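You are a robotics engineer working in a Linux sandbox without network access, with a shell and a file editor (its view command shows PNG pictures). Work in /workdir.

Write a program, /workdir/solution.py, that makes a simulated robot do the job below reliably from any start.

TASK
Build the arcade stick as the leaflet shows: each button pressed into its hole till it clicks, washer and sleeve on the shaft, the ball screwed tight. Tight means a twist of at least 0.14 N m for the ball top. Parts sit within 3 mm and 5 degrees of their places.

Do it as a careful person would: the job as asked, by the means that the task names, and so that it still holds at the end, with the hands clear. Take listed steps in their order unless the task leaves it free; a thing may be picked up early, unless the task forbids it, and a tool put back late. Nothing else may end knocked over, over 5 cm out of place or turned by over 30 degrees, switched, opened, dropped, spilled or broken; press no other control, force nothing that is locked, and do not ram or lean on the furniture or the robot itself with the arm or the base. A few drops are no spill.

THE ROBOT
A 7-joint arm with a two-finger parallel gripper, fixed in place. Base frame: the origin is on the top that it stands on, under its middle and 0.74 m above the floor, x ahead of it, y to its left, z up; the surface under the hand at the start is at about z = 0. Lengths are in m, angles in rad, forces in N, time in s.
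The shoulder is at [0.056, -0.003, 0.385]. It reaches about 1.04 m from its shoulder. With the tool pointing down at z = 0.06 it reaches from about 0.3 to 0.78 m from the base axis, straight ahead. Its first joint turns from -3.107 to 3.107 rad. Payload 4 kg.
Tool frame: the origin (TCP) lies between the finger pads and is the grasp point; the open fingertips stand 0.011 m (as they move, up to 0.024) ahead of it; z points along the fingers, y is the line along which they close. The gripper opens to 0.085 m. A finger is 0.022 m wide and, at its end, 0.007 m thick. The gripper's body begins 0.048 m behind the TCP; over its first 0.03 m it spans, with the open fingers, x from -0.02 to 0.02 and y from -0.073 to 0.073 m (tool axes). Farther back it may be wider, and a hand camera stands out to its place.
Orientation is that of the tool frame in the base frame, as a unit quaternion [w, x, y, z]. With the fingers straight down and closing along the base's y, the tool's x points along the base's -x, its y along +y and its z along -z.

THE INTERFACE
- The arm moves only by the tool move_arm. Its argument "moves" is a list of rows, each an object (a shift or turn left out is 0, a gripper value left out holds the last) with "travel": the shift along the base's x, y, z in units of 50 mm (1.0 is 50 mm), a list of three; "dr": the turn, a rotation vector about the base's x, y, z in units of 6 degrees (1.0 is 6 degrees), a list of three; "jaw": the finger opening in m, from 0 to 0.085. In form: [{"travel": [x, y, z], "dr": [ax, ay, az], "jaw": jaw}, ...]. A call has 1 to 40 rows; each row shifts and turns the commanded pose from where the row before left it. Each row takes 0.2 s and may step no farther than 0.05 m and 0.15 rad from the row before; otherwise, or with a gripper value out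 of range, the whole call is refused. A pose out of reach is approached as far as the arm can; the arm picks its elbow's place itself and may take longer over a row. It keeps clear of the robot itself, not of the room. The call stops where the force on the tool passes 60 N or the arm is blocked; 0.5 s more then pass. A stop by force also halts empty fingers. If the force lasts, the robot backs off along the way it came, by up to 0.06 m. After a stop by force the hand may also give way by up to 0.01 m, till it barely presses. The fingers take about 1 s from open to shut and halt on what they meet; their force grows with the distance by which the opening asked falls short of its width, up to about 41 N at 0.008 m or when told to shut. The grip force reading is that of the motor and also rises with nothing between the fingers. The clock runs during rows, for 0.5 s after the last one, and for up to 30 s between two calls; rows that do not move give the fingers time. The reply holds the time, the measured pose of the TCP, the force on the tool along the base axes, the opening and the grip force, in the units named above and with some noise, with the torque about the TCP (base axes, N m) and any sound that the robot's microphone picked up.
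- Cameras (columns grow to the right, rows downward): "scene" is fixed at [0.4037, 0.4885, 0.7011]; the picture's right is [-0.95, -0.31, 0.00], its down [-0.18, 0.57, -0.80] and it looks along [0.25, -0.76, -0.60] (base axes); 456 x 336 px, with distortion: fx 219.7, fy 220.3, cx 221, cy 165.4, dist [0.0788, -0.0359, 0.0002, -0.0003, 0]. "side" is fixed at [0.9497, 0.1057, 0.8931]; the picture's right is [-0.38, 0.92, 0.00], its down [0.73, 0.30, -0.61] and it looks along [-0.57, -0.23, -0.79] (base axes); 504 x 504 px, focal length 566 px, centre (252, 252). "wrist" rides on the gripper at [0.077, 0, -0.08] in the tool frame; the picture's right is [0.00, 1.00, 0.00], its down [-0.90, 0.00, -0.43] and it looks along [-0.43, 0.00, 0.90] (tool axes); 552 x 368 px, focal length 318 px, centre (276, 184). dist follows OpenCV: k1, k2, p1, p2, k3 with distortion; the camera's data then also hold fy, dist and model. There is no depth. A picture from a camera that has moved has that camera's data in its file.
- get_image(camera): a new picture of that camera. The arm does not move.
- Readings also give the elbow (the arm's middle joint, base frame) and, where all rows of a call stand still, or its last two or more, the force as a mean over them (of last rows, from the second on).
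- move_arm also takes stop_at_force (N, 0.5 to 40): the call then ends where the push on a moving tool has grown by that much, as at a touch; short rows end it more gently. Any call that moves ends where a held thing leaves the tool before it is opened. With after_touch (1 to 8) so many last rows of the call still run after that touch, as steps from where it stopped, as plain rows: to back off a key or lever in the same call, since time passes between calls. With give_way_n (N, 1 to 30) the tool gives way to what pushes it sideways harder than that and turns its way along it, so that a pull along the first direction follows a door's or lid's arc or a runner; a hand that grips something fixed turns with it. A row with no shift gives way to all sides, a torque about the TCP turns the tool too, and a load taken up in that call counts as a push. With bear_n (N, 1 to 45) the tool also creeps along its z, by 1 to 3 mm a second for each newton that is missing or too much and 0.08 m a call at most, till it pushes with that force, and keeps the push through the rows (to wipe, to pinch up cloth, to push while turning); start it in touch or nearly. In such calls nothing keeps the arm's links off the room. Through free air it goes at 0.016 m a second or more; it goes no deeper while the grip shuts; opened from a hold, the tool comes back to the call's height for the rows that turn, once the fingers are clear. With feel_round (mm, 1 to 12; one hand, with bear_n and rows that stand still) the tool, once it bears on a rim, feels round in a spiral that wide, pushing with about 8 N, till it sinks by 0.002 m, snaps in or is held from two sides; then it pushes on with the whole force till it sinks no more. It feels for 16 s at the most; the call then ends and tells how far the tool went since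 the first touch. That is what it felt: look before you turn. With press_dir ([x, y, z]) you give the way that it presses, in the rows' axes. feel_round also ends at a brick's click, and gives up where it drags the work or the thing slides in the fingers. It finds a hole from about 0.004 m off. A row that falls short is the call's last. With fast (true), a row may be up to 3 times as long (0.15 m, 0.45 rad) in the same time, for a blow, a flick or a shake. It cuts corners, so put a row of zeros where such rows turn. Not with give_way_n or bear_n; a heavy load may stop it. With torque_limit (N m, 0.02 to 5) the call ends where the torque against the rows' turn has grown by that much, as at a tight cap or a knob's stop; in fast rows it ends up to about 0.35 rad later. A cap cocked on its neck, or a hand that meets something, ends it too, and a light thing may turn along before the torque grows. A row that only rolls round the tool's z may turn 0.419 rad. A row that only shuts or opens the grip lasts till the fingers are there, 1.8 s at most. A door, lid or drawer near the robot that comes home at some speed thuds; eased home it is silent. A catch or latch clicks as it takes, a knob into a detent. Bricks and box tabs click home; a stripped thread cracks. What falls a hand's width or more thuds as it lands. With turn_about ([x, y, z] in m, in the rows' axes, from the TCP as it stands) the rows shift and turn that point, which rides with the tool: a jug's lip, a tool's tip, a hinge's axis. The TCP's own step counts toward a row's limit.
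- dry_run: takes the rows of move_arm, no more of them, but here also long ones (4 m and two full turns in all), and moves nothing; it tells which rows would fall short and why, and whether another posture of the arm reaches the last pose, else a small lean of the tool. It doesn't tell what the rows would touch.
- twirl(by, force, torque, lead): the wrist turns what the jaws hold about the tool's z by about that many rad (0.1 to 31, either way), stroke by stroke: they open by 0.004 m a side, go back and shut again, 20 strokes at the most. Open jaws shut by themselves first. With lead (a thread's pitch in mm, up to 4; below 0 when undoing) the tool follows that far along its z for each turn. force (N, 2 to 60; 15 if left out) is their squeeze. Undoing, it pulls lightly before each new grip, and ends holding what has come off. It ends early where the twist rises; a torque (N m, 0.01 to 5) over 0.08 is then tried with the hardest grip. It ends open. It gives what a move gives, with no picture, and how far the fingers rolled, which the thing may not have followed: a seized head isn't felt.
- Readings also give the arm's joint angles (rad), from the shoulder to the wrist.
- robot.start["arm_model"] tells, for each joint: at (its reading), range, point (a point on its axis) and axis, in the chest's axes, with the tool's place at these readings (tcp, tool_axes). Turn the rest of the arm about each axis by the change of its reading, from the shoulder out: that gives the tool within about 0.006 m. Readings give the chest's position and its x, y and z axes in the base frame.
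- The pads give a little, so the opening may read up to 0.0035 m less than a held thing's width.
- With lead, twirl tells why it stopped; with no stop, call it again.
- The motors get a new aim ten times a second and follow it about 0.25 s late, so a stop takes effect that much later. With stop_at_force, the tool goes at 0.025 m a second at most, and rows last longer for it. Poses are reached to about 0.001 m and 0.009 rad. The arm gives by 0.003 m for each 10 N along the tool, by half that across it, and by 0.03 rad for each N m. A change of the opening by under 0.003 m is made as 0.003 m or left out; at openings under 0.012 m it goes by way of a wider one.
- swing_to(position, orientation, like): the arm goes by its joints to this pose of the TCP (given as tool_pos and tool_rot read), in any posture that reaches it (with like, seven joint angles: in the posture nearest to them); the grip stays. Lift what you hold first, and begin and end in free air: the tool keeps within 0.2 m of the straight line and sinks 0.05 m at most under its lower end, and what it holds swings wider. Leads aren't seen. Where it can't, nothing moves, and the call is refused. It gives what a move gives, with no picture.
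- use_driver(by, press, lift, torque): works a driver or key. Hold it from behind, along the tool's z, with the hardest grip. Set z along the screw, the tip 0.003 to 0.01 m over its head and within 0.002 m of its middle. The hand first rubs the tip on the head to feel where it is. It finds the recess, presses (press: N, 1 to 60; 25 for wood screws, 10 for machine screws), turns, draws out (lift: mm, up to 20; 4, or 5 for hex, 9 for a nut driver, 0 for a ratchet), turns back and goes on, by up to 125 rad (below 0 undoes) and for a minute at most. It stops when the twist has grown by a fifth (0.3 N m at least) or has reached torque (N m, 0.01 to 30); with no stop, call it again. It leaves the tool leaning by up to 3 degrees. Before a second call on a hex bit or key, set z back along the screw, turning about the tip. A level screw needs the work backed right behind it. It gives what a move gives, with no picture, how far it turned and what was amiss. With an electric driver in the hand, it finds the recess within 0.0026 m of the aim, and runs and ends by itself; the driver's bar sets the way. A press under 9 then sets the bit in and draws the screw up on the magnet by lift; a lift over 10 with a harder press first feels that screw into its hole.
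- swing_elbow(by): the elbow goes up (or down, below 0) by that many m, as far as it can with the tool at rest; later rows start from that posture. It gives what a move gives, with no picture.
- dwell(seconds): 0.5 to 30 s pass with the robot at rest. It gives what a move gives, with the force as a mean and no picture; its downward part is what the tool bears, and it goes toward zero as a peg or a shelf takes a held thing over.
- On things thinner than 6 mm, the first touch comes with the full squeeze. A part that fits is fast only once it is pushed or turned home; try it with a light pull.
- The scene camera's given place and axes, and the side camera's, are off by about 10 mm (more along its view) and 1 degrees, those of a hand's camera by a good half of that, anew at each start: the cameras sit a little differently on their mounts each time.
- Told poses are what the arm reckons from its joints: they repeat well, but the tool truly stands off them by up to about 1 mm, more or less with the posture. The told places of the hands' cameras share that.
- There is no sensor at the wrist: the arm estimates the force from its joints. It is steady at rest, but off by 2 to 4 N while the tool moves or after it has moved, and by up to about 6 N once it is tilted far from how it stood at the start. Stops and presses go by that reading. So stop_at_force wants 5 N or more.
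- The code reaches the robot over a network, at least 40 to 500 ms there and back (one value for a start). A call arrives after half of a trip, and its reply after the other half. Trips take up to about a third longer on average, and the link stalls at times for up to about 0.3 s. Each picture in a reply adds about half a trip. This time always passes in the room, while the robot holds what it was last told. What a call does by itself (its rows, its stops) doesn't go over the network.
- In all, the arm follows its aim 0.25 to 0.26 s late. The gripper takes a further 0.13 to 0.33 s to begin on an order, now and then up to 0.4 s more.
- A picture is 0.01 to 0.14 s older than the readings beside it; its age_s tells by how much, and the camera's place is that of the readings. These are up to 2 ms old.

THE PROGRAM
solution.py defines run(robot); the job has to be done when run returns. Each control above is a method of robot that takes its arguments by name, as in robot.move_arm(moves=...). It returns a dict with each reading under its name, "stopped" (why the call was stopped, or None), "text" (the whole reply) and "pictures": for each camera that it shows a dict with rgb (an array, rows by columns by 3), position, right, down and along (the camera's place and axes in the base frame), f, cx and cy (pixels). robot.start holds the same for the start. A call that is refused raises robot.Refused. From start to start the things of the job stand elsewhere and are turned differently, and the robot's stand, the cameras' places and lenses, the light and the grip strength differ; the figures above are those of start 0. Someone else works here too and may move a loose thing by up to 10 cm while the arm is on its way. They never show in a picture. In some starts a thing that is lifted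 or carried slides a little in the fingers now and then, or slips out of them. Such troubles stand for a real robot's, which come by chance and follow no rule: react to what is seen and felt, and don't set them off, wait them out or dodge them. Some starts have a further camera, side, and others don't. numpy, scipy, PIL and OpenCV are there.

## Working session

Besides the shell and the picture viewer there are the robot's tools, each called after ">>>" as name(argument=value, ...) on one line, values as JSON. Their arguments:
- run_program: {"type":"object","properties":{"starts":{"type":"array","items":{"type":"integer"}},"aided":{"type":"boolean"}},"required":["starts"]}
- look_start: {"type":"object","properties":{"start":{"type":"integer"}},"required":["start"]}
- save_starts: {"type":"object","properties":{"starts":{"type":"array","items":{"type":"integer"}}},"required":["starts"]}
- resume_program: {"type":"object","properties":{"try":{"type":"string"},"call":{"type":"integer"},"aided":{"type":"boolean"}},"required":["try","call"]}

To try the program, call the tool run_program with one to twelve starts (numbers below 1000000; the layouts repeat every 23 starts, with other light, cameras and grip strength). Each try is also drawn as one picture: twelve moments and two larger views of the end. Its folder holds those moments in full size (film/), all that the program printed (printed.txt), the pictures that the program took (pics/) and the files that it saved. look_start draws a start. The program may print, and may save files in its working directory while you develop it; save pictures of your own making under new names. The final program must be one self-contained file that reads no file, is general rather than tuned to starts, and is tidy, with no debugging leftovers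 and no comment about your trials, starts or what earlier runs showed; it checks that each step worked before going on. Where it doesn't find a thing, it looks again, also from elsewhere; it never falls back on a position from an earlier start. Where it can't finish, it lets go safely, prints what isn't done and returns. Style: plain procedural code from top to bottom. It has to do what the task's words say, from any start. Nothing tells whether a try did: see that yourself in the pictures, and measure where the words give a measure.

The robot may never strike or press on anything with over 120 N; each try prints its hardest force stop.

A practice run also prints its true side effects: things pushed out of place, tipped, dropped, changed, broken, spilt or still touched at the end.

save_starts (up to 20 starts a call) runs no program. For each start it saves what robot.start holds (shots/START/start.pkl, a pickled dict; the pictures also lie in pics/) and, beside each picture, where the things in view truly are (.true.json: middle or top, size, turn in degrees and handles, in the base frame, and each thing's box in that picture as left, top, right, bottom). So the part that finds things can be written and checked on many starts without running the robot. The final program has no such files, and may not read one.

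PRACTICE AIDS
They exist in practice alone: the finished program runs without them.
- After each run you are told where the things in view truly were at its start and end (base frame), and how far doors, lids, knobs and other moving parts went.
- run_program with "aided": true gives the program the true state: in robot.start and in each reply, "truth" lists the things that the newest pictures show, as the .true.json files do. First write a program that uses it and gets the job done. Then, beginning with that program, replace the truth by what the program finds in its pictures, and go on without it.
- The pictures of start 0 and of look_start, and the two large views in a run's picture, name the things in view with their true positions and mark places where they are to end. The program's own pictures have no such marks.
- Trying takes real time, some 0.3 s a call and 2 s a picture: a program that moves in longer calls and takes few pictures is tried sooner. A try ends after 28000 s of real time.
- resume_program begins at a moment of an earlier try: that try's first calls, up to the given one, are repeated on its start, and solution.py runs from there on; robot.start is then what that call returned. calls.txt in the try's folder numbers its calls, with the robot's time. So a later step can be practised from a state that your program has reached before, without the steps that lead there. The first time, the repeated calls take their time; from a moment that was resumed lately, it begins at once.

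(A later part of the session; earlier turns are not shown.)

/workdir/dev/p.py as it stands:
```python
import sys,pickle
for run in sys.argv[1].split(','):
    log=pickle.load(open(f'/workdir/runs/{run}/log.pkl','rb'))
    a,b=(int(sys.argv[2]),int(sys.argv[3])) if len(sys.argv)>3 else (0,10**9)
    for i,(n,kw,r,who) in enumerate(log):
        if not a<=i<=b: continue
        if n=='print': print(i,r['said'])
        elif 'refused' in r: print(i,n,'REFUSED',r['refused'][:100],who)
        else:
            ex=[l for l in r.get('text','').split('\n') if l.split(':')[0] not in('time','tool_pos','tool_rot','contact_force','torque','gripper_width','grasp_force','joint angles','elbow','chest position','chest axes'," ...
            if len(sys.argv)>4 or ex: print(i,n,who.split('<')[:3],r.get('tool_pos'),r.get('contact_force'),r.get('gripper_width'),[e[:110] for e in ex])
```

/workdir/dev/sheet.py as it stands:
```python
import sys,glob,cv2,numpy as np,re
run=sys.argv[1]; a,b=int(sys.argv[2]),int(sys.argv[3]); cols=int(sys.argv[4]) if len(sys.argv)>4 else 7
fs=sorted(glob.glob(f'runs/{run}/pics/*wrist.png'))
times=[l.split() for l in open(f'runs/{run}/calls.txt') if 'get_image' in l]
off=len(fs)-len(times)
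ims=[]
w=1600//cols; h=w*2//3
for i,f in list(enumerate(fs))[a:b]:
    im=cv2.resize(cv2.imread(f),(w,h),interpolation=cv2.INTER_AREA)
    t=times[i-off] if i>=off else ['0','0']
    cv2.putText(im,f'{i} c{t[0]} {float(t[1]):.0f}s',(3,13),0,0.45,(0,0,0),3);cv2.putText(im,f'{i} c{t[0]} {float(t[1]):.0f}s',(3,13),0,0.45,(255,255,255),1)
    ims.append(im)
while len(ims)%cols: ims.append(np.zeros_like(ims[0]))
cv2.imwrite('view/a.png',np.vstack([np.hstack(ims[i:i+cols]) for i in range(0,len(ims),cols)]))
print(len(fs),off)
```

```bash
cd /workdir && cat src/50_parts.py
```

```text
# ---------------------------------------------------------------- seeing the parts

def read_colours(job, view):
    """Adds to a view its local contrast, where it shows the table and where each part's colour."""
    rgb = view.rgb * np.float32(job.gain)
    red, green, blue = cv2.split(rgb)
    high = np.maximum(np.maximum(red, green), blue) + 4
    vivid = (high - 4 - np.minimum(np.minimum(red, green), blue)) / high
    view.relief = rgb / (cv2.GaussianBlur(high, (0, 0), 5)[..., None] + 8)
    hue = cv2.cvtColor(rgb, cv2.COLOR_RGB2HSV)[..., 0]
    wood = np.uint8((hue > 18) & (hue < 62) & (vivid > 0.24)) & view.clear
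    _, labels, stats, _ = cv2.connectedComponentsWithStats(cv2.morphologyEx(wood, cv2.MORPH_OPEN, square(3)))
    areas = np.append(0, stats[1:, cv2.CC_STAT_AREA])
    view.table = np.uint8(areas > max(0.15 * areas.max(), 4000))[labels]
    window = int(0.045 * view.f / max(view.eye[2], 0.1))
    bright = high / cv2.dilate(high, square(window))
    nearby = (2 * window, 2 * window)
    wood_vivid = cv2.blur(vivid * view.table, nearby) / (cv2.blur(np.float32(view.table), nearby) + 0.02)
    leads = {"white": np.minimum(np.maximum(0.2, 0.55 * wood_vivid) - vivid, (bright - 0.35) / 2),
             "black": np.minimum(np.maximum(0.3, 0.7 * wood_vivid) - vivid, (0.6 - bright) / 2),
             "red": (red - np.maximum(green, blue)) / high - 0.42,
             "yellow": (np.minimum(red, green) - blue) / high - 0.46,
             "green": (green - np.maximum(red, blue)) / high - 0.2,
             "blue": (blue - np.maximum(red, green)) / high - 0.2}
    view.tint = {colour: np.clip(0.5 + lead / 0.16, 0, 1) for colour, lead in leads.items()}


def meets(shape, points, ways):
    """Whether rays, given in a part's own axes, run through that part."""
    hit = np.zeros(points.shape[:-1], bool)
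    x, y, z, dx, dy, dz = *np.moveaxis(points, -1, 0), *np.moveaxis(ways, -1, 0)
    nearest = -(x * dx + y * dy) / (dx * dx + dy * dy + 1e-9)
    for radius, low, high in shape:
        ends = (low + 1e-4 - z) / (dz + 1e-9), (high - 1e-4 - z) / (dz + 1e-9)
        t = np.clip(nearest, np.maximum(np.minimum(*ends), 0), np.maximum(*ends))
        hit |= (t > 0) & ((x + t * dx) ** 2 + (y + t * dy) ** 2 < (radius - 1e-4) ** 2)
    return hit


def outline(kind, centres, axes, eye):
    """The edges of a part at several poses as seen from eye.

    Gives their points, outward normals, and lengths on the silhouette and inside it.
    The ball's inner ring is where it must be smooth, unlike a button.
    """
    ring = circle(24)
    if kind == "ball":
        axes = unit(eye - centres)
    side = unit(np.cross(axes, eye - centres + [1e-5, 2e-5, 0]))
    frames = np.stack([np.cross(side, axes), side, axes], 1)
    if kind == "ball":
        normals = np.vstack([ring, ring]) @ frames
        outer = np.repeat([[1.0, 0.0]], len(ring), 1)
        return centres[:, None] + RADIUS[kind] * (0.7 + 0.3 * outer.T) * normals, normals, outer, 1 - outer
    shape = np.array(SHAPES[kind]) - [0, MIDDLE[kind], MIDDLE[kind]]
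    eyes = np.einsum("hij,hj->hi", frames, eye - centres)[:, None]
    every = np.ones((len(centres), 1, 1))
    points, tangents, outward = [], [], []
    for radius, low, high in list(shape) + ([[BORE[kind], *shape[0, 1:]]] if kind in BORE else []):
        for z, facing in ((low, -UP), (high, UP)):
            points.append(every * (radius * ring + UP * z))
            tangents.append(every * np.cross(UP, ring) * radius * np.pi / 12)
            outward.append(every * (ring + facing))
        levels = np.arange(low + 0.0015, high, 0.004)[:, None] * UP
        for sign in (-1, 1):
            limb = heading(sign * np.arccos(np.minimum(radius / (eyes[..., 0] + 1e-4), 1)))
            points.append(radius * limb + levels)
            tangents.append(every * (0.004 * UP + 0 * levels))
            outward.append(limb + 0 * levels)
    points, tangents, outward = (np.float32(np.hstack(rows)) for rows in (points, tangents, outward))
    ways = unit(np.float32(eyes) - points)
    across = np.cross(tangents, ways)
    lengths = np.linalg.norm(across, axis=-1) * ~meets(shape, points, ways)
    normals = unit(across) * np.sign((across * outward).sum(-1, keepdims=True))
    inner = meets(shape, points, -ways)
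    return centres[:, None] + points @ frames, normals @ frames, lengths * ~inner, lengths * inner


def likeness(view, part, centres, axes, slack):
    """How well a view shows a part at each pose, from 0 to about 1, give or take slack m."""
    points, normals, outer, inner = outline(part.kind, centres, axes, view.eye)
    pixels = project(view, points)
    across = unit(project(view, points + 1e-4 * normals) - pixels)
    across *= max(1.2, slack * view.f / np.linalg.norm(centres[0] - view.eye))
    inside, outside, tint = pixels - across, pixels + across, view.tint[part.colour]
    shown = in_view(view, pixels + 1.5 * across)
    if abs(centres[0, 2] - PANEL_Z - 0.004) < 0.008:  # what is sunk in a hole doesn't show
        shown &= points[..., 2] > PANEL_Z - 0.003
    contrast = np.linalg.norm(sample(view.relief, inside) - sample(view.relief, outside), axis=-1)
    edge = contrast / (contrast + 0.15)
    match = (edge + sample(tint, inside) * (1 - 0.8 * sample(tint, outside))) / 2
    detail = 0.7 * (0.38 - edge if part.kind == "ball" else edge - 0.28)
    least = 0.4 * outer.sum(1) + 1e-9, 0.4 * np.maximum(outer.sum(1), inner.sum(1)) + 1e-9
    return sum((value * length * shown).sum(1) / np.maximum((length * shown).sum(1), floor)
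               for value, length, floor in zip((match, detail), (outer, inner), least))


def fit_part(views, part, shifts, tilts=()):
    """The part at the pose near its own that suits the views best, with a score.

    shifts and tilts are the directions, and about how far, its centre and its axis may be off.
    """
    basis = np.array([[*shift, 0, 0, 0] for shift in shifts] + [[0, 0, 0, *tilt] for tilt in tilts])
    count = len(basis)
    noise = np.random.default_rng(0).normal(size=(4 + 2 * count, 20 * count, count))
    best, spread = np.zeros(count), np.eye(count)
    for draw in noise:
        trials = np.vstack([best, best + draw @ spread.T])
        poses = np.concatenate([part.centre, part.axis]) + trials @ basis
        slack = 0.6 * poses[:, :3].std(0).max()
        scores = np.mean([likeness(view, part, poses[:, :3], unit(poses[:, 3:]), slack)
                          for view in views], 0)
        chosen = trials[np.argsort(0.003 * (trials ** 2).sum(1) - scores)[:4 * count]]
        scatter = (chosen - best).T @ (chosen - best) / len(chosen)
        best, spread = chosen.mean(0), np.linalg.cholesky(0.7 * scatter + 0.1 * spread @ spread.T)
    pose = np.concatenate([part.centre, part.axis]) + best @ basis
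    centre, axis = pose[:3], unit(pose[3:])
    score = np.mean([likeness(view, part, centre[None], axis[None], 0) for view in views])
    return new_part(part.kind, part.colour, centre, axis, score)


def scan_for(views, part):
    """Tries a part at all places nearby, since glare and shade mislead on a colourless one."""
    centres = ground_grid(part.centre, 0.015, 0.0015).reshape(-1, 3) + UP * part.centre[2]
    scores = sum(likeness(view, part, centres, np.tile(part.axis, (len(centres), 1)), 0.001) for view in views)
    return new_part(part.kind, part.colour, centres[scores.argmax()], part.axis)


def new_part(kind, colour, centre, axis=UP, score=0.0):
    return SimpleNamespace(kind=kind, colour=colour, centre=centre, axis=axis, score=score, examined=False)


def white_balance(job, views):
    """Sets the colour gains so that the panel looks neutral."""
    spots = on_case(job.case, [[x, y] for x in np.arange(-0.12, 0.13, 0.02) for y in (-0.085, -0.07, 0.088)])
    colours = np.vstack([sample(view.rgb, project(view, spots))[in_view(view, project(view, spots))]
                         for view in views])
    colours = colours[(colours.max(1) < 245) & (colours.min(1) > 50)]
    if len(colours):
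        job.gain = np.median(colours.mean(1, keepdims=True) / colours, 0)


def floor_under(job, point):
    """The height of what carries a thing at this place: the panel or the table."""
    local = (point[:2] - job.case[:2]) @ turn(UP * job.case[2])[:2, :2]
    return PANEL_Z if (np.abs(local) < CASE_HALF).all() else 0.0


def cover(mask, view, part, scale):
    """Blanks a part's outline, enlarged by scale, in a mask."""
    edge = outline(part.kind, part.centre[None], part.axis[None], view.eye)[0][0]
    fill_hull(mask, project(view, part.centre + scale * (edge - part.centre)), 0)


def seated(job, step):
    """The part of one of the leaflet's steps as it sits when it is home."""
    kind, colour, *place = STEPS[step]
    return new_part(kind, colour, on_case(job.case, place, SEAT_Z[kind] + MIDDLE[kind]))


def kinds_left(job, colour):
    """The kinds of part of this colour that are still loose, the largest first."""
    return sorted({step[0] for step in STEPS[job.done:] if step[1] == colour}, key=RADIUS.get, reverse=True)


def loose_tint(job, view, colour):
    """Where a view shows this colour, but for the holes and the parts that are home."""
    tint = view.tint[colour].copy()
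    for step in range(len(STEPS)):
        part = seated(job, step)
        if (step < job.done and part.colour == colour) or (colour == "black" and step < len(HOLE_XY)):
            cover(tint, view, part, 1.15)
    return tint


def blobs(job, view, colour):
    """Places in a view where a patch of this colour has about the size of a part."""
    found, step = [], 0.002
    out = flat_distance(ground_grid([0, 0], 0.036, step), [0, 0])
    loose = loose_tint(job, view, colour)
    floors = [(0.0, view.table, at_height(view, view.centre, 0), min(1.3 * view.eye[2], 0.6))]
    if colour != "white":
        floors.append((PANEL_Z, view.tint["white"], job.case, 0.18))
    for floor, ground, middle, half in floors:
        grid = ground_grid(middle, half, step) + UP * (floor + 0.017)
        pixels = project(view, grid)
        shown = np.float32(in_view(view, pixels))
        tint = sample(loose, pixels) * shown
        for radius in map(RADIUS.get, kinds_left(job, colour)):
            disc, ring = (np.float32(mask / mask.sum()) for mask in
                          (out < radius, np.abs(out - radius - 0.011) < 0.004))
            fill = cv2.filter2D(tint, -1, disc) / np.maximum(cv2.filter2D(shown, -1, disc), 0.8)
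            lead = fill - 1.5 * cv2.filter2D(tint, -1, ring)
            peaks = (lead > 0.35) & (lead == cv2.dilate(lead, square(13)))
            for centre in grid[peaks]:
                around = project(view, centre + circle(24) * (radius + (0.026 if colour == "black" else 0.01)))
                if (floor_under(job, centre) == floor and sample(ground, around).mean() > 0.3
                        and all(flat_distance(centre, other) > 0.02 for other in found)):
                    found.append(centre)
    return found


def resting_poses(kind):
    """The ways a part can lie on something level: the height of its centre, and its axis."""
    poses = [(MIDDLE[kind], UP)]
    if kind in ("button", "small"):
        poses.append((HEIGHT[kind] - MIDDLE[kind], -UP))
        poses += [(RADIUS[kind], unit(way + rise * UP))
                  for rise in (0.12, -0.53) for way in circle(6)]
    elif kind == "sleeve":
        poses += [(RADIUS[kind], way) for way in circle(3)]
    elif kind == "washer":
        poses.insert(0, (WASHER_REST_Z + MIDDLE[kind], UP))
    return poses


def spot_parts(job, views):
    """All loose parts that these views show, each fitted as standing upright."""
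    parts = []
    for colour in sorted({step[1] for step in STEPS[job.done:]}):
        tried = []
        uprights = [(kind, height) for kind in kinds_left(job, colour)
                    for height, axis in resting_poses(kind) if axis is UP]
        for centre in [centre for view in views for centre in blobs(job, view, colour)]:
            if any(flat_distance(centre, other) < 0.009 for other in tried):
                continue
            tried.append(centre)
            fits = []
            for kind, height in uprights:
                part = new_part(kind, colour, np.append(centre[:2], floor_under(job, centre) + height))
                showing = [view for view in views if in_view(view, project(view, part.centre[None]))[0]]
                showing.sort(key=lambda view: -likeness(view, part, part.centre[None], UP[None], 0.004)[0])
                if showing and colour in PLAIN:
                    fits.append(fit_part(showing[:3], scan_for(showing[:3], part), 0.001 * LEVEL))
                elif showing:
                    fits.append(fit_part(showing[:3], part, 0.003 * LEVEL))
            parts += sorted(fits, key=lambda part: part.score)[-1:]
    kept = []
    for part in sorted(parts, key=lambda part: -part.score):
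        plain = part.colour in PLAIN
        alone = all(flat_distance(part.centre, other.centre) > (0.035 if plain and other.kind == "washer" else 0.02)
                    for other in kept)
        if alone and part.score > (0.7 if plain else 0.55) - 0.22 * (part.colour == job.fallen):
            kept.append(part)
    return kept


def find_rest(views, washer):
    """The pose (x, y, direction of its long side) of the rest under the washer, or None."""
    edges = [[side * 0.03, y, 0.003, side, 0] for side in (-1, 1) for y in np.linspace(-0.022, 0.022, 12)]
    edges += [[x * flip, side * 0.024, 0.003, 0, side] for side in (-1, 1) for flip in (-1, 1)
              for x in np.linspace(0.016, 0.028, 4)]
    edges = np.array(edges)
    middles = ground_grid(washer.centre, 0.006, 0.001).reshape(-1, 1, 3)
    best = (0.45, None)
    for yaw in np.arange(0, np.pi, 0.03):
        points = middles + edges[:, :3] @ turn(UP * yaw).T
        across = 0.001 * edges[:, 3:] @ turn(UP * yaw)[:, :2].T
        contrast = np.hstack([np.linalg.norm(sample(view.relief, project(view, points + across))
                                             - sample(view.relief, project(view, points - across)), axis=-1)
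                              for view in views])
        scores = (contrast / (contrast + 0.15)).mean(1)
        if scores.max() > best[0]:
            best = scores.max(), np.append(middles[scores.argmax(), 0, :2], yaw)
    return best[1]


def smoothness(view, ball):
    """Above zero for a true ball, below it where dark lines cross it, as round a button's plunger."""
    radius = RADIUS["ball"] * view.f / np.linalg.norm(ball.centre - view.eye)
    spokes = circle(24)[:, None, :2] * np.linspace(0.25, 0.85, 13)[:, None]
    red = sample(view.rgb, project(view, ball.centre) + radius * spokes)[..., 0] + 5
    dips = (np.minimum(red[:, :-4], red[:, 4:]) / red[:, 2:-2] - 1).max(1)
    return min(0.08 - 2 * np.percentile(dips, 78), 0.03)


def likely_poses(job, view, part):
    """What a part in this view may be and how it may lie, the likeliest first.

    Rows of a bonus for the guess, the part as guessed, and about how far off it may be.
    """
    pixel, floor = project(view, part.centre), floor_under(job, part.centre)
    guesses, doubt = [], 0.04 if part.colour == job.fallen else 0.1
    for kind in kinds_left(job, part.colour):
        for seat in [seated(job, step) for step in range(job.done, len(STEPS)) if STEPS[step][0] == kind]:
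            if flat_distance(at_height(view, pixel, seat.centre[2]), seat.centre) < 0.015:
                guesses.append((0.08, kind, seat.centre + 0.001 * UP, UP, 0.0005))
                if kind == "button":  # head first in a hole
                    guesses.append((0.01, kind, seat.centre + 0.003 * UP, -UP, 0.0005))
                    guesses += [(0.01, kind, seat.centre + 0.001 * UP, unit(way - UP), 0.001) for way in circle(6)]
        for rank, (height, axis) in enumerate(resting_poses(kind)):
            guesses.append((-doubt * (rank > 0), kind, at_height(view, pixel, floor + height), axis, 0.004))
    guesses.sort(key=lambda guess: -guess[0])
    return [(bonus, new_part(kind, part.colour, centre, axis), play) for bonus, kind, centre, axis, play in guesses]


def underside(kind, axis):
    """How far a part with this axis reaches below its centre."""
    return max((MIDDLE[kind] - z) * axis[2] + radius * np.hypot(*axis[:2])
               for radius, *ends in SHAPES[kind] for z in ends) if kind != "ball" else RADIUS[kind]


def examine(job, view, part):
    """Tells from a close view what a part of this colour truly is and how it lies."""
    pixel, floor = project(view, part.centre), floor_under(job, part.centre)
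    way, fallen, fits = ray(view, pixel), part.colour == job.fallen, []
    for bonus, fit, play in likely_poses(job, view, part):
        if bonus < 0 and not fallen and max(merit for merit, _ in fits) > 0.85:
            break
        tilts = [0.4 * np.cross(UP, fit.axis)] if abs(fit.axis[2]) < 0.9 else []
        if tilts and bonus > 0:
            tilts.append(0.5 * np.cross(tilts[0], fit.axis))
        if part.colour in PLAIN and bonus <= 0 and not tilts:
            fit, play = scan_for([view], fit), 0.001
        guess, fit = fit, fit_part([view], fit, play * LEVEL, tilts)
        sized = fit_part([view], fit, [*0.0007 * LEVEL, 0.002 * way])
        fit.score = max(fit.score, sized.score - 20 * max(np.linalg.norm(sized.centre - fit.centre) - 0.006, 0))
        if bonus > 0 and flat_distance(fit.centre, guess.centre) > 4 * play:
            bonus = 0
        fits.append((fit.score + bonus + (smoothness(view, fit) if fit.kind == "ball" else 0), fit))
    fits.sort(key=lambda fit: -fit[0])
    if fallen and 0.45 < fits[0][0] < 0.75:  # it may be leaning on something
        for fit in [fit for _, fit in fits if fit.kind != "ball"][:3]:
            across = unit(np.cross(fit.axis, way))
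            fit = fit_part([view], fit, [*0.002 * LEVEL, 0.006 * way],
                           [0.3 * across, 0.3 * np.cross(across, fit.axis)])
            if fit.centre[2] - underside(fit.kind, fit.axis) > floor - (0.012 if floor else 0.003):
                fits.append((fit.score - 0.12, fit))
    return max(fits, key=lambda fit: fit[0])[1]


def find_bore(view, ball):
    """The direction in which the ball's threaded hole faces, or None if the view doesn't show it."""
    count = np.arange(4000)
    rise = 1 - (count + 0.5) / 2000
    ways = heading(2.39996 * count) * np.sqrt(1 - rise[:, None] ** 2) + UP * rise[:, None]
    ways = ways[ways @ unit(view.eye - ball.centre) > 0.5]
    side = unit(np.cross(ways, UP))
    ring = circle(12) @ np.stack([side, np.cross(ways, side), ways], 1)
    inside, outside = (project(view, ball.centre + MIDDLE["ball"] * ways[:, None] + radius * ring)
                       for radius in (0.002, 0.0055))
    red = view.rgb[..., 0].copy()
    ratio = (sample(red, inside).mean(1) + 5) / (sample(red, outside).min(1) + 5) + ~in_view(view, outside).all(1)
    print("bore", ratio.min().round(2), ways[ratio.argmin()].round(2))  #D
    return ways[ratio.argmin()] if ratio.min() < 0.7 else None
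```

```bash
cd /workdir && python dev/p.py 027_start20 | awk '/STEP 6/{f=1} /STEP 8/{f=0} f' | grep -v "hold \|^[0-9]* case \|grasp " | cut -c1-170; echo; for r in 12 14 16 18; do echo == $r; python dev/p.py 027_start$r | grep "STEP\|harness\|left the tool\|NOTE" | grep -v "no placing" | cut -c1-60 | tr '\n' ';'; echo; done
```

```text
391 STEP 6 button green 707.5
398 seen green button [0.5983 0.0509 0.0086] [ 0.  0. -1.] 0.95
401 seen green button [0.5985 0.051  0.0086] [ 0.  0. -1.] 0.83
410 park button lean 1.0 [ 0.96  0.   -0.27] [0.442 0.482 0.068]
414 move_arm ['slide', 'lower', 'set_down'] [0.4431, 0.4824, 0.0252] [-1.4, 1.2, 2.6] 0.0331 ['stopped in row 10: the force on the tool changed by as much as was asked; t
423 seen green button [0.4295 0.4827 0.0165] [-0.88  0.46  0.11] 0.78
426 seen green button [0.4297 0.4824 0.0165] [-0.88  0.46  0.1 ] 0.99
432 park button lean 0.08 [-0.99  0.    0.12] [0.41  0.49  0.078]
436 move_arm ['slide', 'lower', 'set_down'] [0.4098, 0.49, 0.0347] [-1.6, 0.0, 1.7] 0.0328 ['stopped in row 11: the force on the tool changed by as much as was asked; the
444 seen green button [0.411  0.4964 0.02  ] [0. 0. 1.] 0.68
449 seen green button [0.4077 0.4907 0.0165] [-0.59 -0.8   0.12] 0.9
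452 seen green button [0.4085 0.4907 0.0165] [-0.56 -0.82  0.12] 0.86
458 park button lean 0.1 [-0.99  0.    0.12] [0.409 0.489 0.078]
462 move_arm ['slide', 'lower', 'set_down'] [0.409, 0.4893, 0.0351] [0.1, -0.3, 1.4] 0.0328 ['stopped in row 11: the force on the tool changed by as much as was asked; th
469 seen green button [0.4136 0.4961 0.02  ] [0. 0. 1.] 0.68
474 seen green button [0.4101 0.4901 0.0165] [-0.55 -0.83  0.12] 0.92
477 seen green button [0.4105 0.4902 0.0165] [-0.54 -0.83  0.12] 0.83
483 park button lean 0.1 [-0.99  0.    0.12] [0.409 0.489 0.077]
487 move_arm ['slide', 'lower', 'set_down'] [0.4087, 0.4894, 0.0342] [-0.9, -0.6, 0.6] 0.0325 ['stopped in row 10: the force on the tool changed by as much as was asked; 
494 seen green button [0.4088 0.4906 0.0165] [-0.55 -0.83  0.12] 0.78
497 seen green button [0.4123 0.4955 0.02  ] [0. 0. 1.] 0.65
505 seen green button [0.4093 0.4903 0.0165] [-0.56 -0.82  0.12] 0.86
508 seen green button [0.4095 0.4902 0.0165] [-0.56 -0.82  0.12] 0.93
514 park button lean -0.0 [-0.99  0.    0.12] [0.41  0.49  0.077]
518 move_arm ['slide', 'lower', 'set_down'] [0.41, 0.4905, 0.034] [0.0, -1.1, 1.4] 0.0328 ['stopped in row 11: the force on the tool changed by as much as was asked; the 
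525 seen green button [0.4091 0.4912 0.0165] [-0.57 -0.81  0.12] 0.97
529 seen green button [0.4092 0.4916 0.0165] [-0.62 -0.78  0.07] 0.9
532 seen green button [0.4097 0.4911 0.0165] [-0.56 -0.82  0.12] 0.92
538 park button lean -0.0 [-0.99  0.    0.12] [0.41  0.49  0.078]
542 move_arm ['slide', 'lower', 'set_down'] [0.4094, 0.4905, 0.0342] [-0.3, -1.0, 1.2] 0.0325 ['stopped in row 10: the force on the tool changed by as much as was asked; 
549 seen green button [0.4071 0.492  0.0165] [-0.69 -0.72  0.08] 0.79
553 seen green button [0.4094 0.4909 0.0165] [-0.51 -0.85  0.12] 0.84
557 seen green button [0.4087 0.4915 0.0165] [-0.52 -0.85  0.12] 0.96
560 seen green button [0.4086 0.4915 0.0165] [-0.5  -0.85  0.12] 0.84
569 park button lean 1.0 [0.05 0.   1.  ] [0.457 0.515 0.071]
573 move_arm ['slide', 'lower', 'set_down'] [0.4574, 0.5155, 0.0292] [0.7, 1.6, 2.7] 0.0328 ['stopped in row 10: the force on the tool changed by as much as was asked; th
582 seen green button [0.4458 0.5268 0.02  ] [0. 0. 1.] 0.88
585 seen green button [0.4456 0.5268 0.02  ] [0. 0. 1.] 1.0
593 NOTE harness drop [0.4968, 0.269, 0.149]
595 LOST button 0.0
596 NOTE no placing 72
622 seen green button [0.4792 0.2013 0.057 ] [-0.69 -0.03 -0.73] 1.11
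628 seen green button [0.4795 0.2022 0.057 ] [-0.71 -0.04 -0.7 ] 1.01
631 seen green button [0.4796 0.2023 0.057 ] [-0.71 -0.06 -0.7 ] 1.0
642 park button lean -0.2 [-0.99  0.    0.12] [0.387 0.469 0.075]
646 move_arm ['slide', 'lower', 'set_down'] [0.3878, 0.469, 0.0316] [-2.9, -0.7, 1.9] 0.0293 ['stopped in row 11: the force on the tool changed by as much as was asked; t
653 seen green button [0.3782 0.4546 0.0165] [-0.67 -0.74  0.12] 0.92
656 seen green button [0.3783 0.4545 0.0165] [-0.68 -0.73  0.12] 0.98
662 park button lean -0.1 [-0.99  0.    0.12] [0.376 0.456 0.078]
666 move_arm ['slide', 'lower', 'set_down'] [0.3761, 0.4554, 0.0344] [-1.5, 0.2, 0.5] 0.0325 ['stopped in row 11: the force on the tool changed by as much as was asked; t
673 seen green button [0.375  0.4552 0.0165] [-0.83 -0.55  0.1 ] 0.9
676 seen green button [0.375  0.4555 0.0165] [-0.82 -0.57  0.1 ] 1.01
682 park button lean -0.12 [-0.99  0.    0.12] [0.376 0.456 0.077]
686 move_arm ['slide', 'lower', 'set_down'] [0.3766, 0.4556, 0.0341] [-1.1, -0.5, 1.2] 0.0328 ['stopped in row 11: the force on the tool changed by as much as was asked; 
693 seen green button [0.3732 0.4558 0.0165] [-0.82 -0.56  0.1 ] 0.89
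696 seen green button [0.3738 0.4552 0.0165] [-0.79 -0.6   0.11] 0.95
702 park button lean -0.01 [-0.99  0.    0.12] [0.41  0.491 0.078]
706 move_arm ['slide', 'lower', 'set_down'] [0.4106, 0.4906, 0.0349] [-2.0, -0.1, 1.6] 0.0331 ['stopped in row 11: the force on the tool changed by as much as was asked; 
713 seen green button [0.4122 0.4896 0.0165] [-0.53 -0.84  0.12] 0.93
716 seen green button [0.4118 0.49   0.0165] [-0.52 -0.84  0.12] 0.86
725 park button lean 1.0 [0.05 0.   1.  ] [0.371 0.502 0.072]
729 move_arm ['slide', 'lower', 'set_down'] [0.3714, 0.5019, 0.0295] [-0.8, 0.5, 1.8] 0.0325 ['stopped in row 11: the force on the tool changed by as much as was asked; t
738 seen green button [0.356  0.5089 0.02  ] [0. 0. 1.] 0.95
742 seen green button [0.3566 0.5086 0.02  ] [0. 0. 1.] 0.96
745 seen green button [0.3561 0.5079 0.02  ] [0. 0. 1.] 0.96
761 pushed to 0.047 of 0.047 [-0.5, -0.8, 1.4]
767 move_arm ['slide', 'lower', 'press_on'] [0.4812, 0.2012, 0.0889] [-1.1, -0.2, 1.3] 0.0 ['heard: snap', 'stopped in row 23: the force on the tool changed by as much as
768 pressed 6 0.0001 True
770 STEP 7 button yellow 1405.9
777 seen yellow button [0.6615 0.1467 0.02  ] [0. 0. 1.] 0.81
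780 seen yellow button [0.6611 0.1471 0.02  ] [0. 0. 1.] 0.68
787 move_arm ['call', 'swing', ''] [0.6403, 0.1518, 0.1329] [0.6, 0.7, -0.8] 0.0365 ['heard: thud']
789 NOTE harness drop [0.6403, 0.1519, 0.1329]
791 LOST button 0.0
792 NOTE no placing 59
820 seen yellow button [0.8208 0.3196 0.0165] [-0.83  0.55  0.11] 0.82
839 seen yellow button [0.8209 0.32   0.0165] [-0.83  0.54  0.11] 0.74
880 seen yellow button [0.8206 0.3193 0.0165] [-0.85  0.52  0.1 ] 0.8
884 seen yellow button [0.8214 0.3201 0.0165] [-0.84  0.53  0.1 ] 0.78
887 seen yellow button [0.821  0.3194 0.0165] [-0.83  0.55  0.11] 0.79
896 park button lean -0.66 [-0.  0.  1.] [0.424 0.487 0.075]
900 move_arm ['slide', 'lower', 'set_down'] [0.4247, 0.4878, 0.0333] [-1.4, 0.8, 0.9] 0.0331 ['stopped in row 10: the force on the tool changed by as much as was asked; t
907 seen yellow button [0.4094 0.4902 0.02  ] [0. 0. 1.] 0.77
910 seen yellow button [0.4096 0.4901 0.02  ] [0. 0. 1.] 0.91
926 pushed to 0.0497 of 0.05 [0.4, 0.1, 0.8]
932 move_arm ['slide', 'lower', 'press_on'] [0.5109, 0.1761, 0.089] [-1.4, -0.6, 1.8] 0.0 ['heard: snap', 'stopped in row 23: the force on the tool changed by as much as 
933 pressed 7 0.0002 True

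== 12
27 STEP 0 small white 60.2;49 NOTE harness drop [0.3884, -0.3003, 0.1436];
== 14
29 STEP 0 small white 71.9;69 STEP 1 button red 172.5;124 STEP 2 button yellow 278.3;159 STEP 3 button green 334.5;178 NOTE harness drop [0.223, -0.0731, 0.1264];234 STEP 4 button blue 475.4;269 STEP 5 button blue 536.3;288 NOTE harness drop [0.577, -0.0582, 0.1324];422 STEP 6 button green 894.1;
== 16
29 STEP 0 small white 54.2;77 STEP 1 button red 156.9;104 NOTE harness drop [0.489, -0.2105, 0.1498];228 STEP 2 button yellow 378.3;265 STEP 3 button green 426.3;286 NOTE harness drop [0.2726, -0.3615, 0.1352];346 STEP 4 button blue 539.0;365 NOTE harness drop [0.3684, -0.3171, 0.1469];422 STEP 5 button blue 647.8;441 NOTE harness drop [0.3951, -0.3282, 0.1381];498 STEP 6 button green 759.6;742 STEP 7 button yellow 1283.7;761 NOTE harness drop [0.4002, -0.176, 0.148];801 NOTE slid;843 STEP 8 button red 1426.4;878 NOTE harness drop [0.3298, -0.2509, 0.1375];1007 STEP 9 washer black 1676.1;1027 NOTE harness drop [0.6413, -0.2296, 0.1701];1100 STEP 10 sleeve red 1797.7;1119 NOTE harness drop [0.7343, -0.1636, 0.106];1222 STEP 11 ball red 1952.9;1243 NOTE harness drop [0.5577, -0.205, 0.1407];1330 NOTE caught ball 0.094;1334 NOTE caught ball 0.0931;1348 NOTE step failed;1349 STEP 11 ball red 2135.7;
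== 18
27 STEP 0 small white 61.1;80 NOTE harness drop [0.614, 0.0629, 0.0884];
```

```bash
cd /workdir && python dev/p.py 027_start16 | awk '/STEP 6/{f=1} /STEP 7/{f=0} f' | grep -v "hold \|^[0-9]* case \|set_down" | cut -c1-110; echo == 18;  python dev/p.py 027_start18 | grep -v "hold \|^[0-9]* case \|set_down" | cut -c1-120 | head -22; echo == 14;  python dev/p.py 027_start14 | awk '/STEP 5/{f=1} f' | grep -v "hold \|^[0-9]* case \|set_down" | cut -c1-110
```

```text
498 STEP 6 button green 759.6
580 grasp [-1.02  0.69  0.2   2.08  0.52  0.27  1.59] lean -0.3 doubt -0.004 0.033
582 seen green button [ 0.1481 -0.43    0.0165] [-0.85 -0.52  0.1 ] 0.87
629 grasp [-1.03  0.68  0.23  2.13  0.49  0.17  1.8 ] lean -0.3 doubt -0.002 0.033
631 seen green button [ 0.1475 -0.4298  0.0165] [-0.87 -0.47  0.1 ] 0.85
635 grasp [-1.    0.76  0.12  1.96  0.67  0.52  0.98] lean -0.4 doubt -0.011 0.033
637 seen green button [ 0.1486 -0.4296  0.0165] [-0.85 -0.52  0.1 ] 0.9
640 seen green button [ 0.1484 -0.4298  0.0165] [-0.86 -0.5   0.1 ] 0.97
642 move_arm ['slide', 'lower', 'pick_up'] [0.1532, -0.4268, 0.0449] [0.0, -0.4, 1.0] 0.0452 ['stopped in row 
660 grasp [-0.96  0.76  0.17  1.97  0.65  0.48  1.02] lean -0.4 doubt -0.008 0.033
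662 seen green button [ 0.1497 -0.4323  0.0165] [-0.84 -0.53  0.11] 0.97
665 seen green button [ 0.1494 -0.432   0.0165] [-0.84 -0.54  0.11] 0.98
675 park button lean -0.42 [-0.99  0.    0.12] [ 0.593 -0.019  0.078]
684 grasp [ 0.03  0.8  -0.04  1.73  0.36  0.5   2.03] lean -0.2 doubt 0.02 0.033
686 seen green button [ 0.5893 -0.0135  0.0165] [-0.75  0.65  0.11] 0.93
689 seen green button [ 0.5896 -0.0134  0.0165] [-0.74  0.66  0.11] 0.87
699 park button lean 1.0 [0.26 0.   0.97] [ 0.574 -0.018  0.074]
713 grasp [-0.02  0.9  -0.01  1.41  0.04  0.93  0.22] lean -0.1 doubt 0.034 0.033
715 seen green button [ 0.5826 -0.0154  0.02  ] [0. 0. 1.] 0.93
718 seen green button [ 0.583  -0.0158  0.02  ] [0. 0. 1.] 0.95
733 pushed to 0.047 of 0.047 [-0.5, -1.7, 0.2]
739 move_arm ['slide', 'lower', 'press_on'] [0.452, -0.2353, 0.089] [1.4, -0.9, 3.0] 0.0 ['heard: snap', 'stop
740 pressed 6 0.0002 True
== 18
27 STEP 0 small white 61.1
43 grasp [-0.94  0.87  0.04  1.68  0.45  0.96  0.6 ] lean -0.5 doubt -0.003 0.027000000000000003
45 seen white small [ 0.1891 -0.4012  0.02  ] [0. 0. 1.] 0.87
48 seen white small [ 0.1892 -0.4015  0.02  ] [0. 0. 1.] 0.79
58 park small lean -0.5 [-0.  0.  1.] [0.613 0.115 0.08 ]
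67 grasp [ 0.2   0.9   0.02  1.42 -0.02  0.83 -0.16] lean 0.0 doubt 0.04 0.027000000000000003
69 seen white small [0.6082 0.1112 0.02  ] [0. 0. 1.] 0.88
72 seen white small [0.6081 0.1112 0.02  ] [0. 0. 1.] 0.84
80 NOTE harness drop [0.614, 0.0629, 0.0884]
83 LOST small 0.0
84 NOTE no placing 99
108 grasp [-0.01  0.9  -0.01  1.41  0.01  0.83 -0.  ] lean 0.0 doubt 0.128 0.027000000000000003
110 seen white small [ 0.6201 -0.0042  0.0086] [ 0.  0. -1.] 0.88
112 grasp [0.2  1.3  0.   0.69 0.36 1.63 0.6 ] lean -0.6 doubt 0.042 0.027000000000000003
114 seen white small [ 0.6205 -0.0049  0.0086] [ 0.  0. -1.] 0.8
117 seen white small [ 0.618  -0.0072  0.0086] [ 0.  0. -1.] 0.83
128 park small lean 1.0 [1.   0.   0.03] [0.572 0.157 0.065]
141 grasp [ 0.3   1.13 -0.03  0.97  0.04  1.35  0.06] lean -0.3 doubt 0.072 0.027000000000000003
168 grasp [-0.88  0.75  0.17  1.96  0.69  0.43  1.21] lean -0.4 doubt -0.002 0.027000000000000003
170 seen white small [ 0.2056 -0.452   0.0135] [ 0.73 -0.53 -0.44] 0.52
300 grasp [-1.83  0.72  0.03  1.96 -0.09  0.76 -0.05] lean -0.3 doubt 0.018 0.027000000000000003
302 seen white small [-0.0221 -0.3046  0.0135] [-0.87  0.18 -0.46] 0.47
== 14
269 STEP 5 button blue 536.3
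274 grasp [-0.11  0.86  0.    1.51 -0.01  0.77 -0.34] lean 0.0 doubt 0.025 0.033
276 seen blue button [ 0.5913 -0.061   0.02  ] [0. 0. 1.] 0.94
279 seen blue button [ 0.5912 -0.0612  0.02  ] [0. 0. 1.] 0.96
286 move_arm ['call', 'swing', ''] [0.577, -0.0582, 0.1325] [2.2, 0.3, 0.3] 0.0371 ['heard: thud']
288 NOTE harness drop [0.577, -0.0582, 0.1324]
290 LOST button 0.0
291 NOTE no placing 85
324 grasp [-0.19  0.81 -0.08  1.79 -0.69  0.53 -1.25] lean -0.4 doubt 0.001 0.033
326 seen blue button [0.5683 0.0502 0.0165] [-0.86 -0.5   0.1 ] 0.68
330 grasp [-0.75  1.09 -0.95  2.15 -0.86 -0.47  1.78] lean 0.6 doubt 0.001 0.033
332 seen blue button [0.5731 0.0513 0.02  ] [0. 0. 1.] 0.67
336 grasp [-0.12  0.77 -0.12  1.85 -0.42  0.35 -1.92] lean -0.3 doubt 0.001 0.033
338 seen blue button [0.569  0.0498 0.0165] [-0.87 -0.48  0.1 ] 0.82
342 grasp [-0.73  1.07 -0.92  2.16 -0.79 -0.48  1.66] lean 0.6 doubt 0.001 0.033
344 seen blue button [0.5731 0.0523 0.02  ] [0. 0. 1.] 0.7
358 grasp [-0.09  0.76 -0.08  1.86 -0.51  0.36 -1.83] lean -0.3 doubt -0.002 0.033
360 seen blue button [0.569  0.0498 0.0165] [-0.87 -0.49  0.1 ] 0.82
364 grasp [-0.04  0.74 -0.07  1.93 -0.42  0.23 -2.23] lean -0.3 doubt 0.001 0.033
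366 seen blue button [0.5698 0.0496 0.0165] [-0.88 -0.46  0.11] 0.8
369 seen blue button [0.5693 0.0497 0.0165] [-0.9  -0.43  0.11] 0.65
379 park button lean 1.0 [0.16 0.   0.99] [ 0.425 -0.266  0.073]
392 grasp [-0.62  0.8   0.01  1.67 -0.04  0.77 -0.13] lean -0.1 doubt 0.075 0.033
394 seen blue button [ 0.4278 -0.2658  0.02  ] [0. 0. 1.] 0.91
397 seen blue button [ 0.4278 -0.2659  0.02  ] [0. 0. 1.] 0.94
413 pushed to 0.0434 of 0.044 [0.2, 1.5, 2.5]
419 move_arm ['slide', 'lower', 'press_on'] [0.343, -0.0128, 0.0884] [1.6, 0.4, 3.0] 0.0 ['heard: snap', 'stop
420 pressed 5 -0.0004 True
422 STEP 6 button green 894.1
513 move_arm ['slide', 'overlook', 'safe_grasps'] [-0.0593, 0.2472, 0.4282] [1.7, -1.0, 2.4] 0.0446 ["out of r
546 Not done: green button, yellow button, red button, black washer, red sleeve, red ball
```

```bash
cd /workdir && n=$(ls runs/027_start14/pics/*wrist.png | wc -l); python dev/sheet.py 027_start14 $((n-24)) $n 6
```

```text
127 1
```

View /workdir/view/a.png

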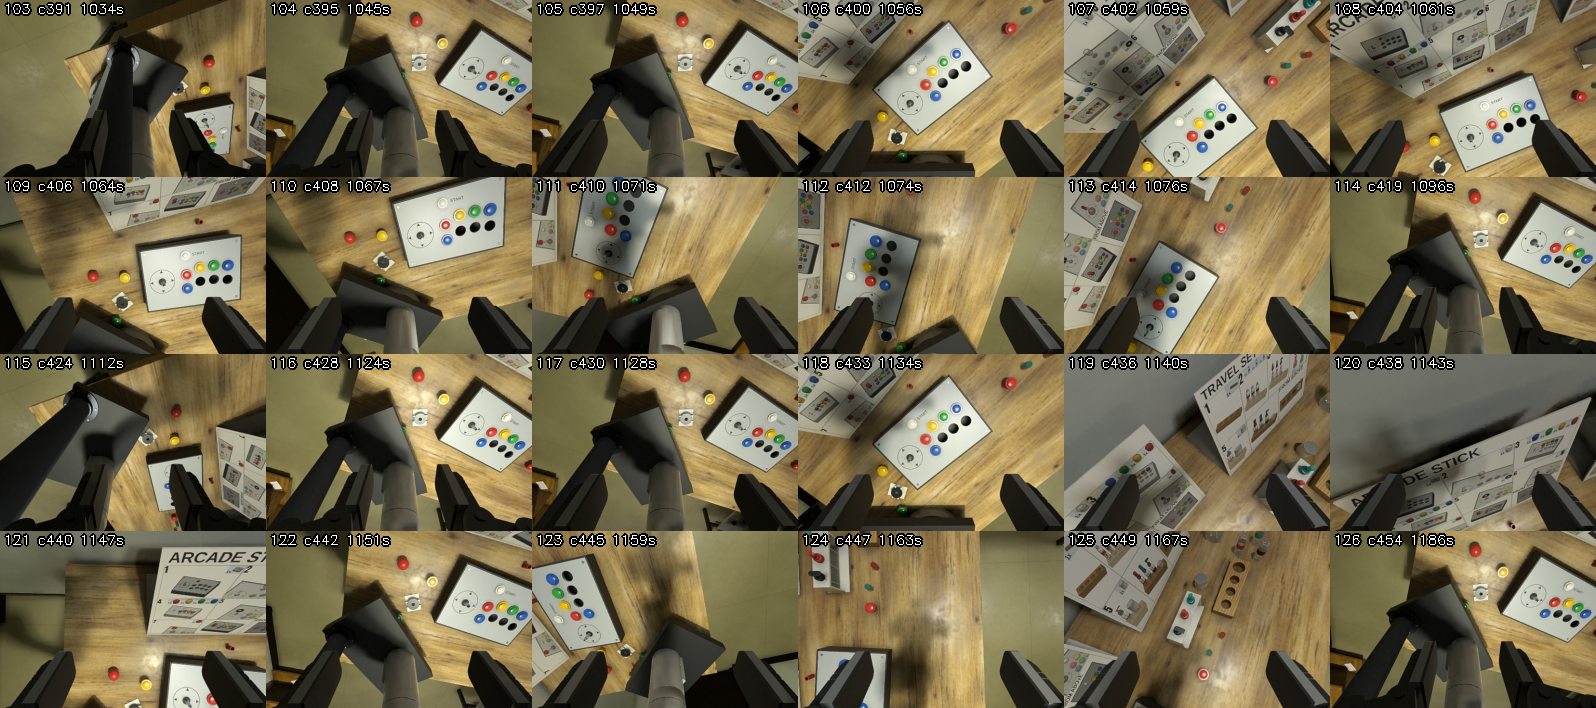

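```bash
cd /workdir && python dev/p.py 027_start12 | cut -c1-130 | head -30; python - <<'E'
import glob,cv2,numpy as np
fs=sorted(glob.glob('/workdir/runs/027_start12/pics/*wrist.png'))
ims=[]
for i in range(14,23):
    im=cv2.imread(fs[i])
    cv2.putText(im,str(i),(3,16),0,0.6,(255,255,255),2); ims.append(im)
cv2.imwrite('/workdir/view/a.png',np.vstack([np.hstack(ims[i:i+3]) for i in range(0,9,3)]))
E
cat dev/tools.py
```

```text
27 STEP 0 small white 60.2
31 grasp [-0.65  0.66  0.04  2.14  0.3   0.59  0.4 ] lean -0.3 doubt 0.012 0.027000000000000003
33 seen white small [ 0.2493 -0.2254  0.02  ] [0. 0. 1.] 0.89
35 grasp [-0.83  0.6  -0.    2.26  0.13  0.38  0.35] lean -0.1 doubt 0.027 0.027000000000000003
37 seen white small [ 0.2487 -0.2252  0.02  ] [0. 0. 1.] 0.91
40 seen white small [ 0.2487 -0.2252  0.02  ] [0. 0. 1.] 0.83
49 NOTE harness drop [0.3884, -0.3003, 0.1436]
51 LOST small 0.0
52 NOTE no placing 99
302 Not done: white button, red button, yellow button, green button, blue button, blue button, green button, yellow button, red bu
import sys,json,time,glob,pickle,os
sys.path.insert(0,'/workdir')
exec(''.join(open(f).read() for f in sorted(glob.glob('/workdir/src/*.py'))))
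np.set_printoptions(precision=4,suppress=True,linewidth=160)
def loadlog(run):
    log=pickle.load(open(f'/workdir/runs/{run}/log.pkl','rb'))
    for _,_,r,_ in log:
        for p in r.get('pictures',{}).values(): p['rgb']=cv2.imdecode(p['rgb'],1)
    return log
def offs(log):
    E=[]
    for _,_,r,_ in log:
        if 'tool_pos' in r: rd=r
        if 'wrist' in r.get('pictures',{}):
            pos,R=tool_pose(SimpleNamespace(reading=rd)); E.append(r['pictures']['wrist']['position']-pos-R@CAMERA_AT)
    return E
def views(log,mount=np.zeros(6)):
    out=[]
    for i,(n,kw,r,who) in enumerate(log):
        if 'tool_pos' in r: reading=r
        if n=='get_image':
            job=SimpleNamespace(robot=SimpleNamespace(get_image=lambda camera:r),mount=mount,done=0,fallen=None,ball_axis=UP,ball_sure=True,failed=[],daring=0,reading=reading,gain=np.ones(3),offsets=offs(log))
            v=look(job); v.i=i; v.job=job; v.truth=r.get('truth'); v.raw=r['pictures']['wrist']['rgb']; v.who=who; out.append(v)
    return out
def tile(ims,cols,name='a',k=1):
    ims=[np.uint8(np.clip(i,0,255)) for i in ims]
    ims=[cv2.resize(i if i.ndim==3 else np.dstack([i]*3),None,fx=k,fy=k,interpolation=cv2.INTER_AREA if k<1 else cv2.INTER_CUBIC) for i in ims]
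    while len(ims)%cols: ims.append(ims[0]*0)
    cv2.imwrite(f'/workdir/view/{name}.png',np.vstack([np.hstack(ims[i:i+cols]) for i in range(0,len(ims),cols)])[:,:,::-1])
M0=np.array([-.0041,.0028,-.004,.0017,-.0041,.002])
def oldview(path,width=0.085,mount=M0):
    r=pickle.load(open('/workdir/runs/'+path+'.pkl','rb')); p=r['pictures']['wrist']
    C=np.array([p['right'],p['down'],p['along']]).T
    T=np.array([[0,1,0],[-.903,0,-.43],[-.43,0,.903]]).T
    R=Rotation.from_matrix(C@T.T); x,y,z,w=R.as_quat()
    reading=dict(tool_pos=np.array(p['position'])-R.apply(CAMERA_AT),tool_rot=[w,x,y,z],gripper_width=width)
    job=SimpleNamespace(robot=SimpleNamespace(get_image=lambda camera:r),mount=mount,done=0,fallen=None,ball_axis=UP,ball_sure=True,failed=[],daring=0,reading=reading,gain=np.ones(3),held=None)
    v=look(job); v.job=job; v.truth=r.get('truth'); v.raw=p['rgb']; return v
MOUNTS={'009_start1':[.0012,-.0021,.0050,.0007,.0002,.0047],'009_start4':[-.0063,.0045,.0071,-.0059,-.0030,-.0023],'009_start14':[-.0028,.0023,.0138,-.0038,-.0038,-.0004],'009_start20':[.0032,-.0001,-.0010,-.0060,-.0105,.0041]}
def true_parts(truth):
    out=[]
    for t in truth or []:
        n=t['name']
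        kc={'dust washer':('washer','black'),'shaft sleeve':('sleeve','red'),'ball top':('ball','red'),'small arcade button':('small','white')}.get(n) or (('button',n.split()[0]) if n.endswith('arcade button') else None)
        if kc:
            p=new_part(*kc,np.array([*t['centre'][:2],t['foot_top_z'][0]+MIDDLE[kc[0]]])); p.t=t; out.append(p)
    return out
def true_case(truth):
    for t in truth or []:
        if t['name']=='arcade stick case': return np.array([*t['centre'][:2],np.radians(t['yaw']),PANEL_Z])
def crop(v,part,size=200,span=0.06,draw=True):
    c=project(v,part.centre); k=size/(span*v.f/np.linalg.norm(part.centre-v.eye))
    M=np.array([[k,0,size/2-k*c[0]],[0,k,size/2-k*c[1]]]); im=cv2.warpAffine(v.raw,M,(size,size),flags=cv2.INTER_CUBIC)
    im=np.uint8(255*(im/255)**0.75)
    if draw:
        P,N,o,i=outline(part.kind,part.centre[None],part.axis[None],v.eye); px=project(v,P[0])*k+M[:,2]
        for p,a,b in zip(px,o[0],i[0]):
            if a>0 or b>0: cv2.circle(im,tuple(np.int32(p*8)),6,(0,255,255) if a>0 else (255,0,255),-1,cv2.LINE_AA,3)
    cv2.putText(im,'%s %.2f'%(part.kind,part.score),(2,12),0,0.45,(255,255,255),1,cv2.LINE_AA)
    return im
def mapimage(job,truth=None):
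    R=room(job); H=((R<0)*(LEVELS+0.01)).max(-1)
    im=cv2.applyColorMap(np.uint8(H/0.3*255),cv2.COLORMAP_TURBO)[:,:,::-1].copy(); im[H==0]=255
    px=lambda p:tuple(np.int32((np.array(p[:2])-job.cells[0,0,:2])[::-1]/MAP_STEP).tolist())
    for p in job.parts: cv2.circle(im,px(p.centre),int(RADIUS[p.kind]/MAP_STEP),(0,160,0),1)
    cv2.polylines(im,[np.array([px(c) for c in on_case(job.case,CASE_HALF*np.array([[1,1],[1,-1],[-1,-1],[-1,1]]))])],True,(0,0,0))
    for t in truth or []:
        if 'size' in t and not true_parts([t]) and t['name']!='arcade stick case':
            cv2.polylines(im,[np.array([px(c) for c in on_case(np.array([*t['centre'][:2],np.radians(t['yaw'])]),np.array(t['size'][:2])/2*np.array([[1,1],[1,-1],[-1,-1],[-1,1]]))])],True,(255,0,255))
    cv2.circle(im,px(SHOULDER),8,(0,0,0),-1)
    return im
def alltruth(V):
    T={}
    for v in V:
        for t in v.truth or []: T[(t['name'],round(t['centre'][0],2),round(t['centre'][1],2))]=t
    return list(T.values())
def report(parts,TP):
    s=''; used=set()
    for p in TP:
        c=[q for q in parts if flat_distance(q.centre,p.centre)<0.015]
        if not c: s+=' MISS(%s %s)'%(p.colour,p.kind); continue
        q=c[0]; used.add(id(q)); s+=' %s%s:%d'%(p.colour[0]+p.kind[:2],'' if (q.kind,q.colour)==(p.kind,p.colour) else '=AS='+q.colour+q.kind,q.score*100)
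        if flat_distance(q.centre,p.centre)>0.004: s+='(%dmm)'%(flat_distance(q.centre,p.centre)*1000)
    return s+'  FALSE '+' '.join('%s:%d'%(q.colour[0]+q.kind[:2],q.score*100) for q in parts if id(q) not in used)
def runviews(run):
    log=loadlog(run); c=f'/workdir/dev/cal_{run}.pkl'
    if not os.path.exists(c):
        n=[i for i,l in enumerate(log) if l[0]=='print'][0]
        V=[v for v in views(log[:n]) if 'sweep' not in v.who][-10:]; job=V[0].job
        S=[(v,find_case(job,v)) for v in V]; S=[s for s in S if s[1] is not None]; assert calibrate(job,S)
        for v in V: mount_camera(v,job.mount)
        white_balance(job,V); pickle.dump((job.mount,job.gain),open(c,'wb'))
    mount,gain=pickle.load(open(c,'rb'))
    O=offs(log)
    def get(i):
        j=i
        while 'tool_pos' not in log[j][2]: j-=1
        r=log[i][2]; job=SimpleNamespace(robot=SimpleNamespace(get_image=lambda camera:r),mount=mount,done=0,fallen=None,ball_axis=UP,ball_sure=True,failed=[],daring=0,reading=log[j][2],gain=gain,parts=[],rest=None,held=None,offsets=list(O),lost=set())
        v=look(job); v.i=i; v.job=job; v.truth=r.get('truth'); v.raw=r['pictures']['wrist']['rgb']; v.who=log[i][3]
        j=i
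        while j>0 and true_case(log[j][2].get('truth')) is None: j-=1
        job.case=true_case(log[j][2].get('truth')); return v
    return log,get
class Halt(Exception): pass
def replay(run,upto):
    """job state of a logged run (with that run's own code) just before log entry upto"""
    log=loadlog(run); src=open(f'/workdir/runs/{run}/solution.py').read(); src=src[:src.index('_run = run')]
    G={'print':lambda *a:None}; exec(src,G); st={'i':0}
    class Ref(Exception): pass
    class R:
        Refused=Ref; start=log[0][2]
        def __getattr__(s,name):
            def call(**kw):
                st['i']+=1
                while log[st['i']][0]=='print': st['i']+=1
                if st['i']>=upto: raise Halt
                n,k,r,w=log[st['i']]; assert n==name,(st,n,name)
                if 'refused' in r: raise Ref(r['refused'])
                return r
            return call
    try: G['run'](R())
    except Halt:
        tb=sys.exc_info()[2]
        while 'job' not in tb.tb_frame.f_locals: tb=tb.tb_next
        return tb.tb_frame.f_locals['job']
def lineviews(sel=None):
    for v in pickle.load(open('/workdir/dev/line.pkl','rb')):
        if sel is None or sel(v):
            v.rgb=cv2.GaussianBlur(np.float32(v.raw),(0,0),0.7); read_colours(v.job,v); yield v
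def closeviews(sel=None):
    for v in pickle.load(open('/workdir/dev/close.pkl','rb')):
        if sel is None or sel(v):
            v.rgb=cv2.GaussianBlur(np.float32(v.raw),(0,0),0.7); read_colours(v.job,v); yield v
            del v.rgb,v.relief,v.tint
```

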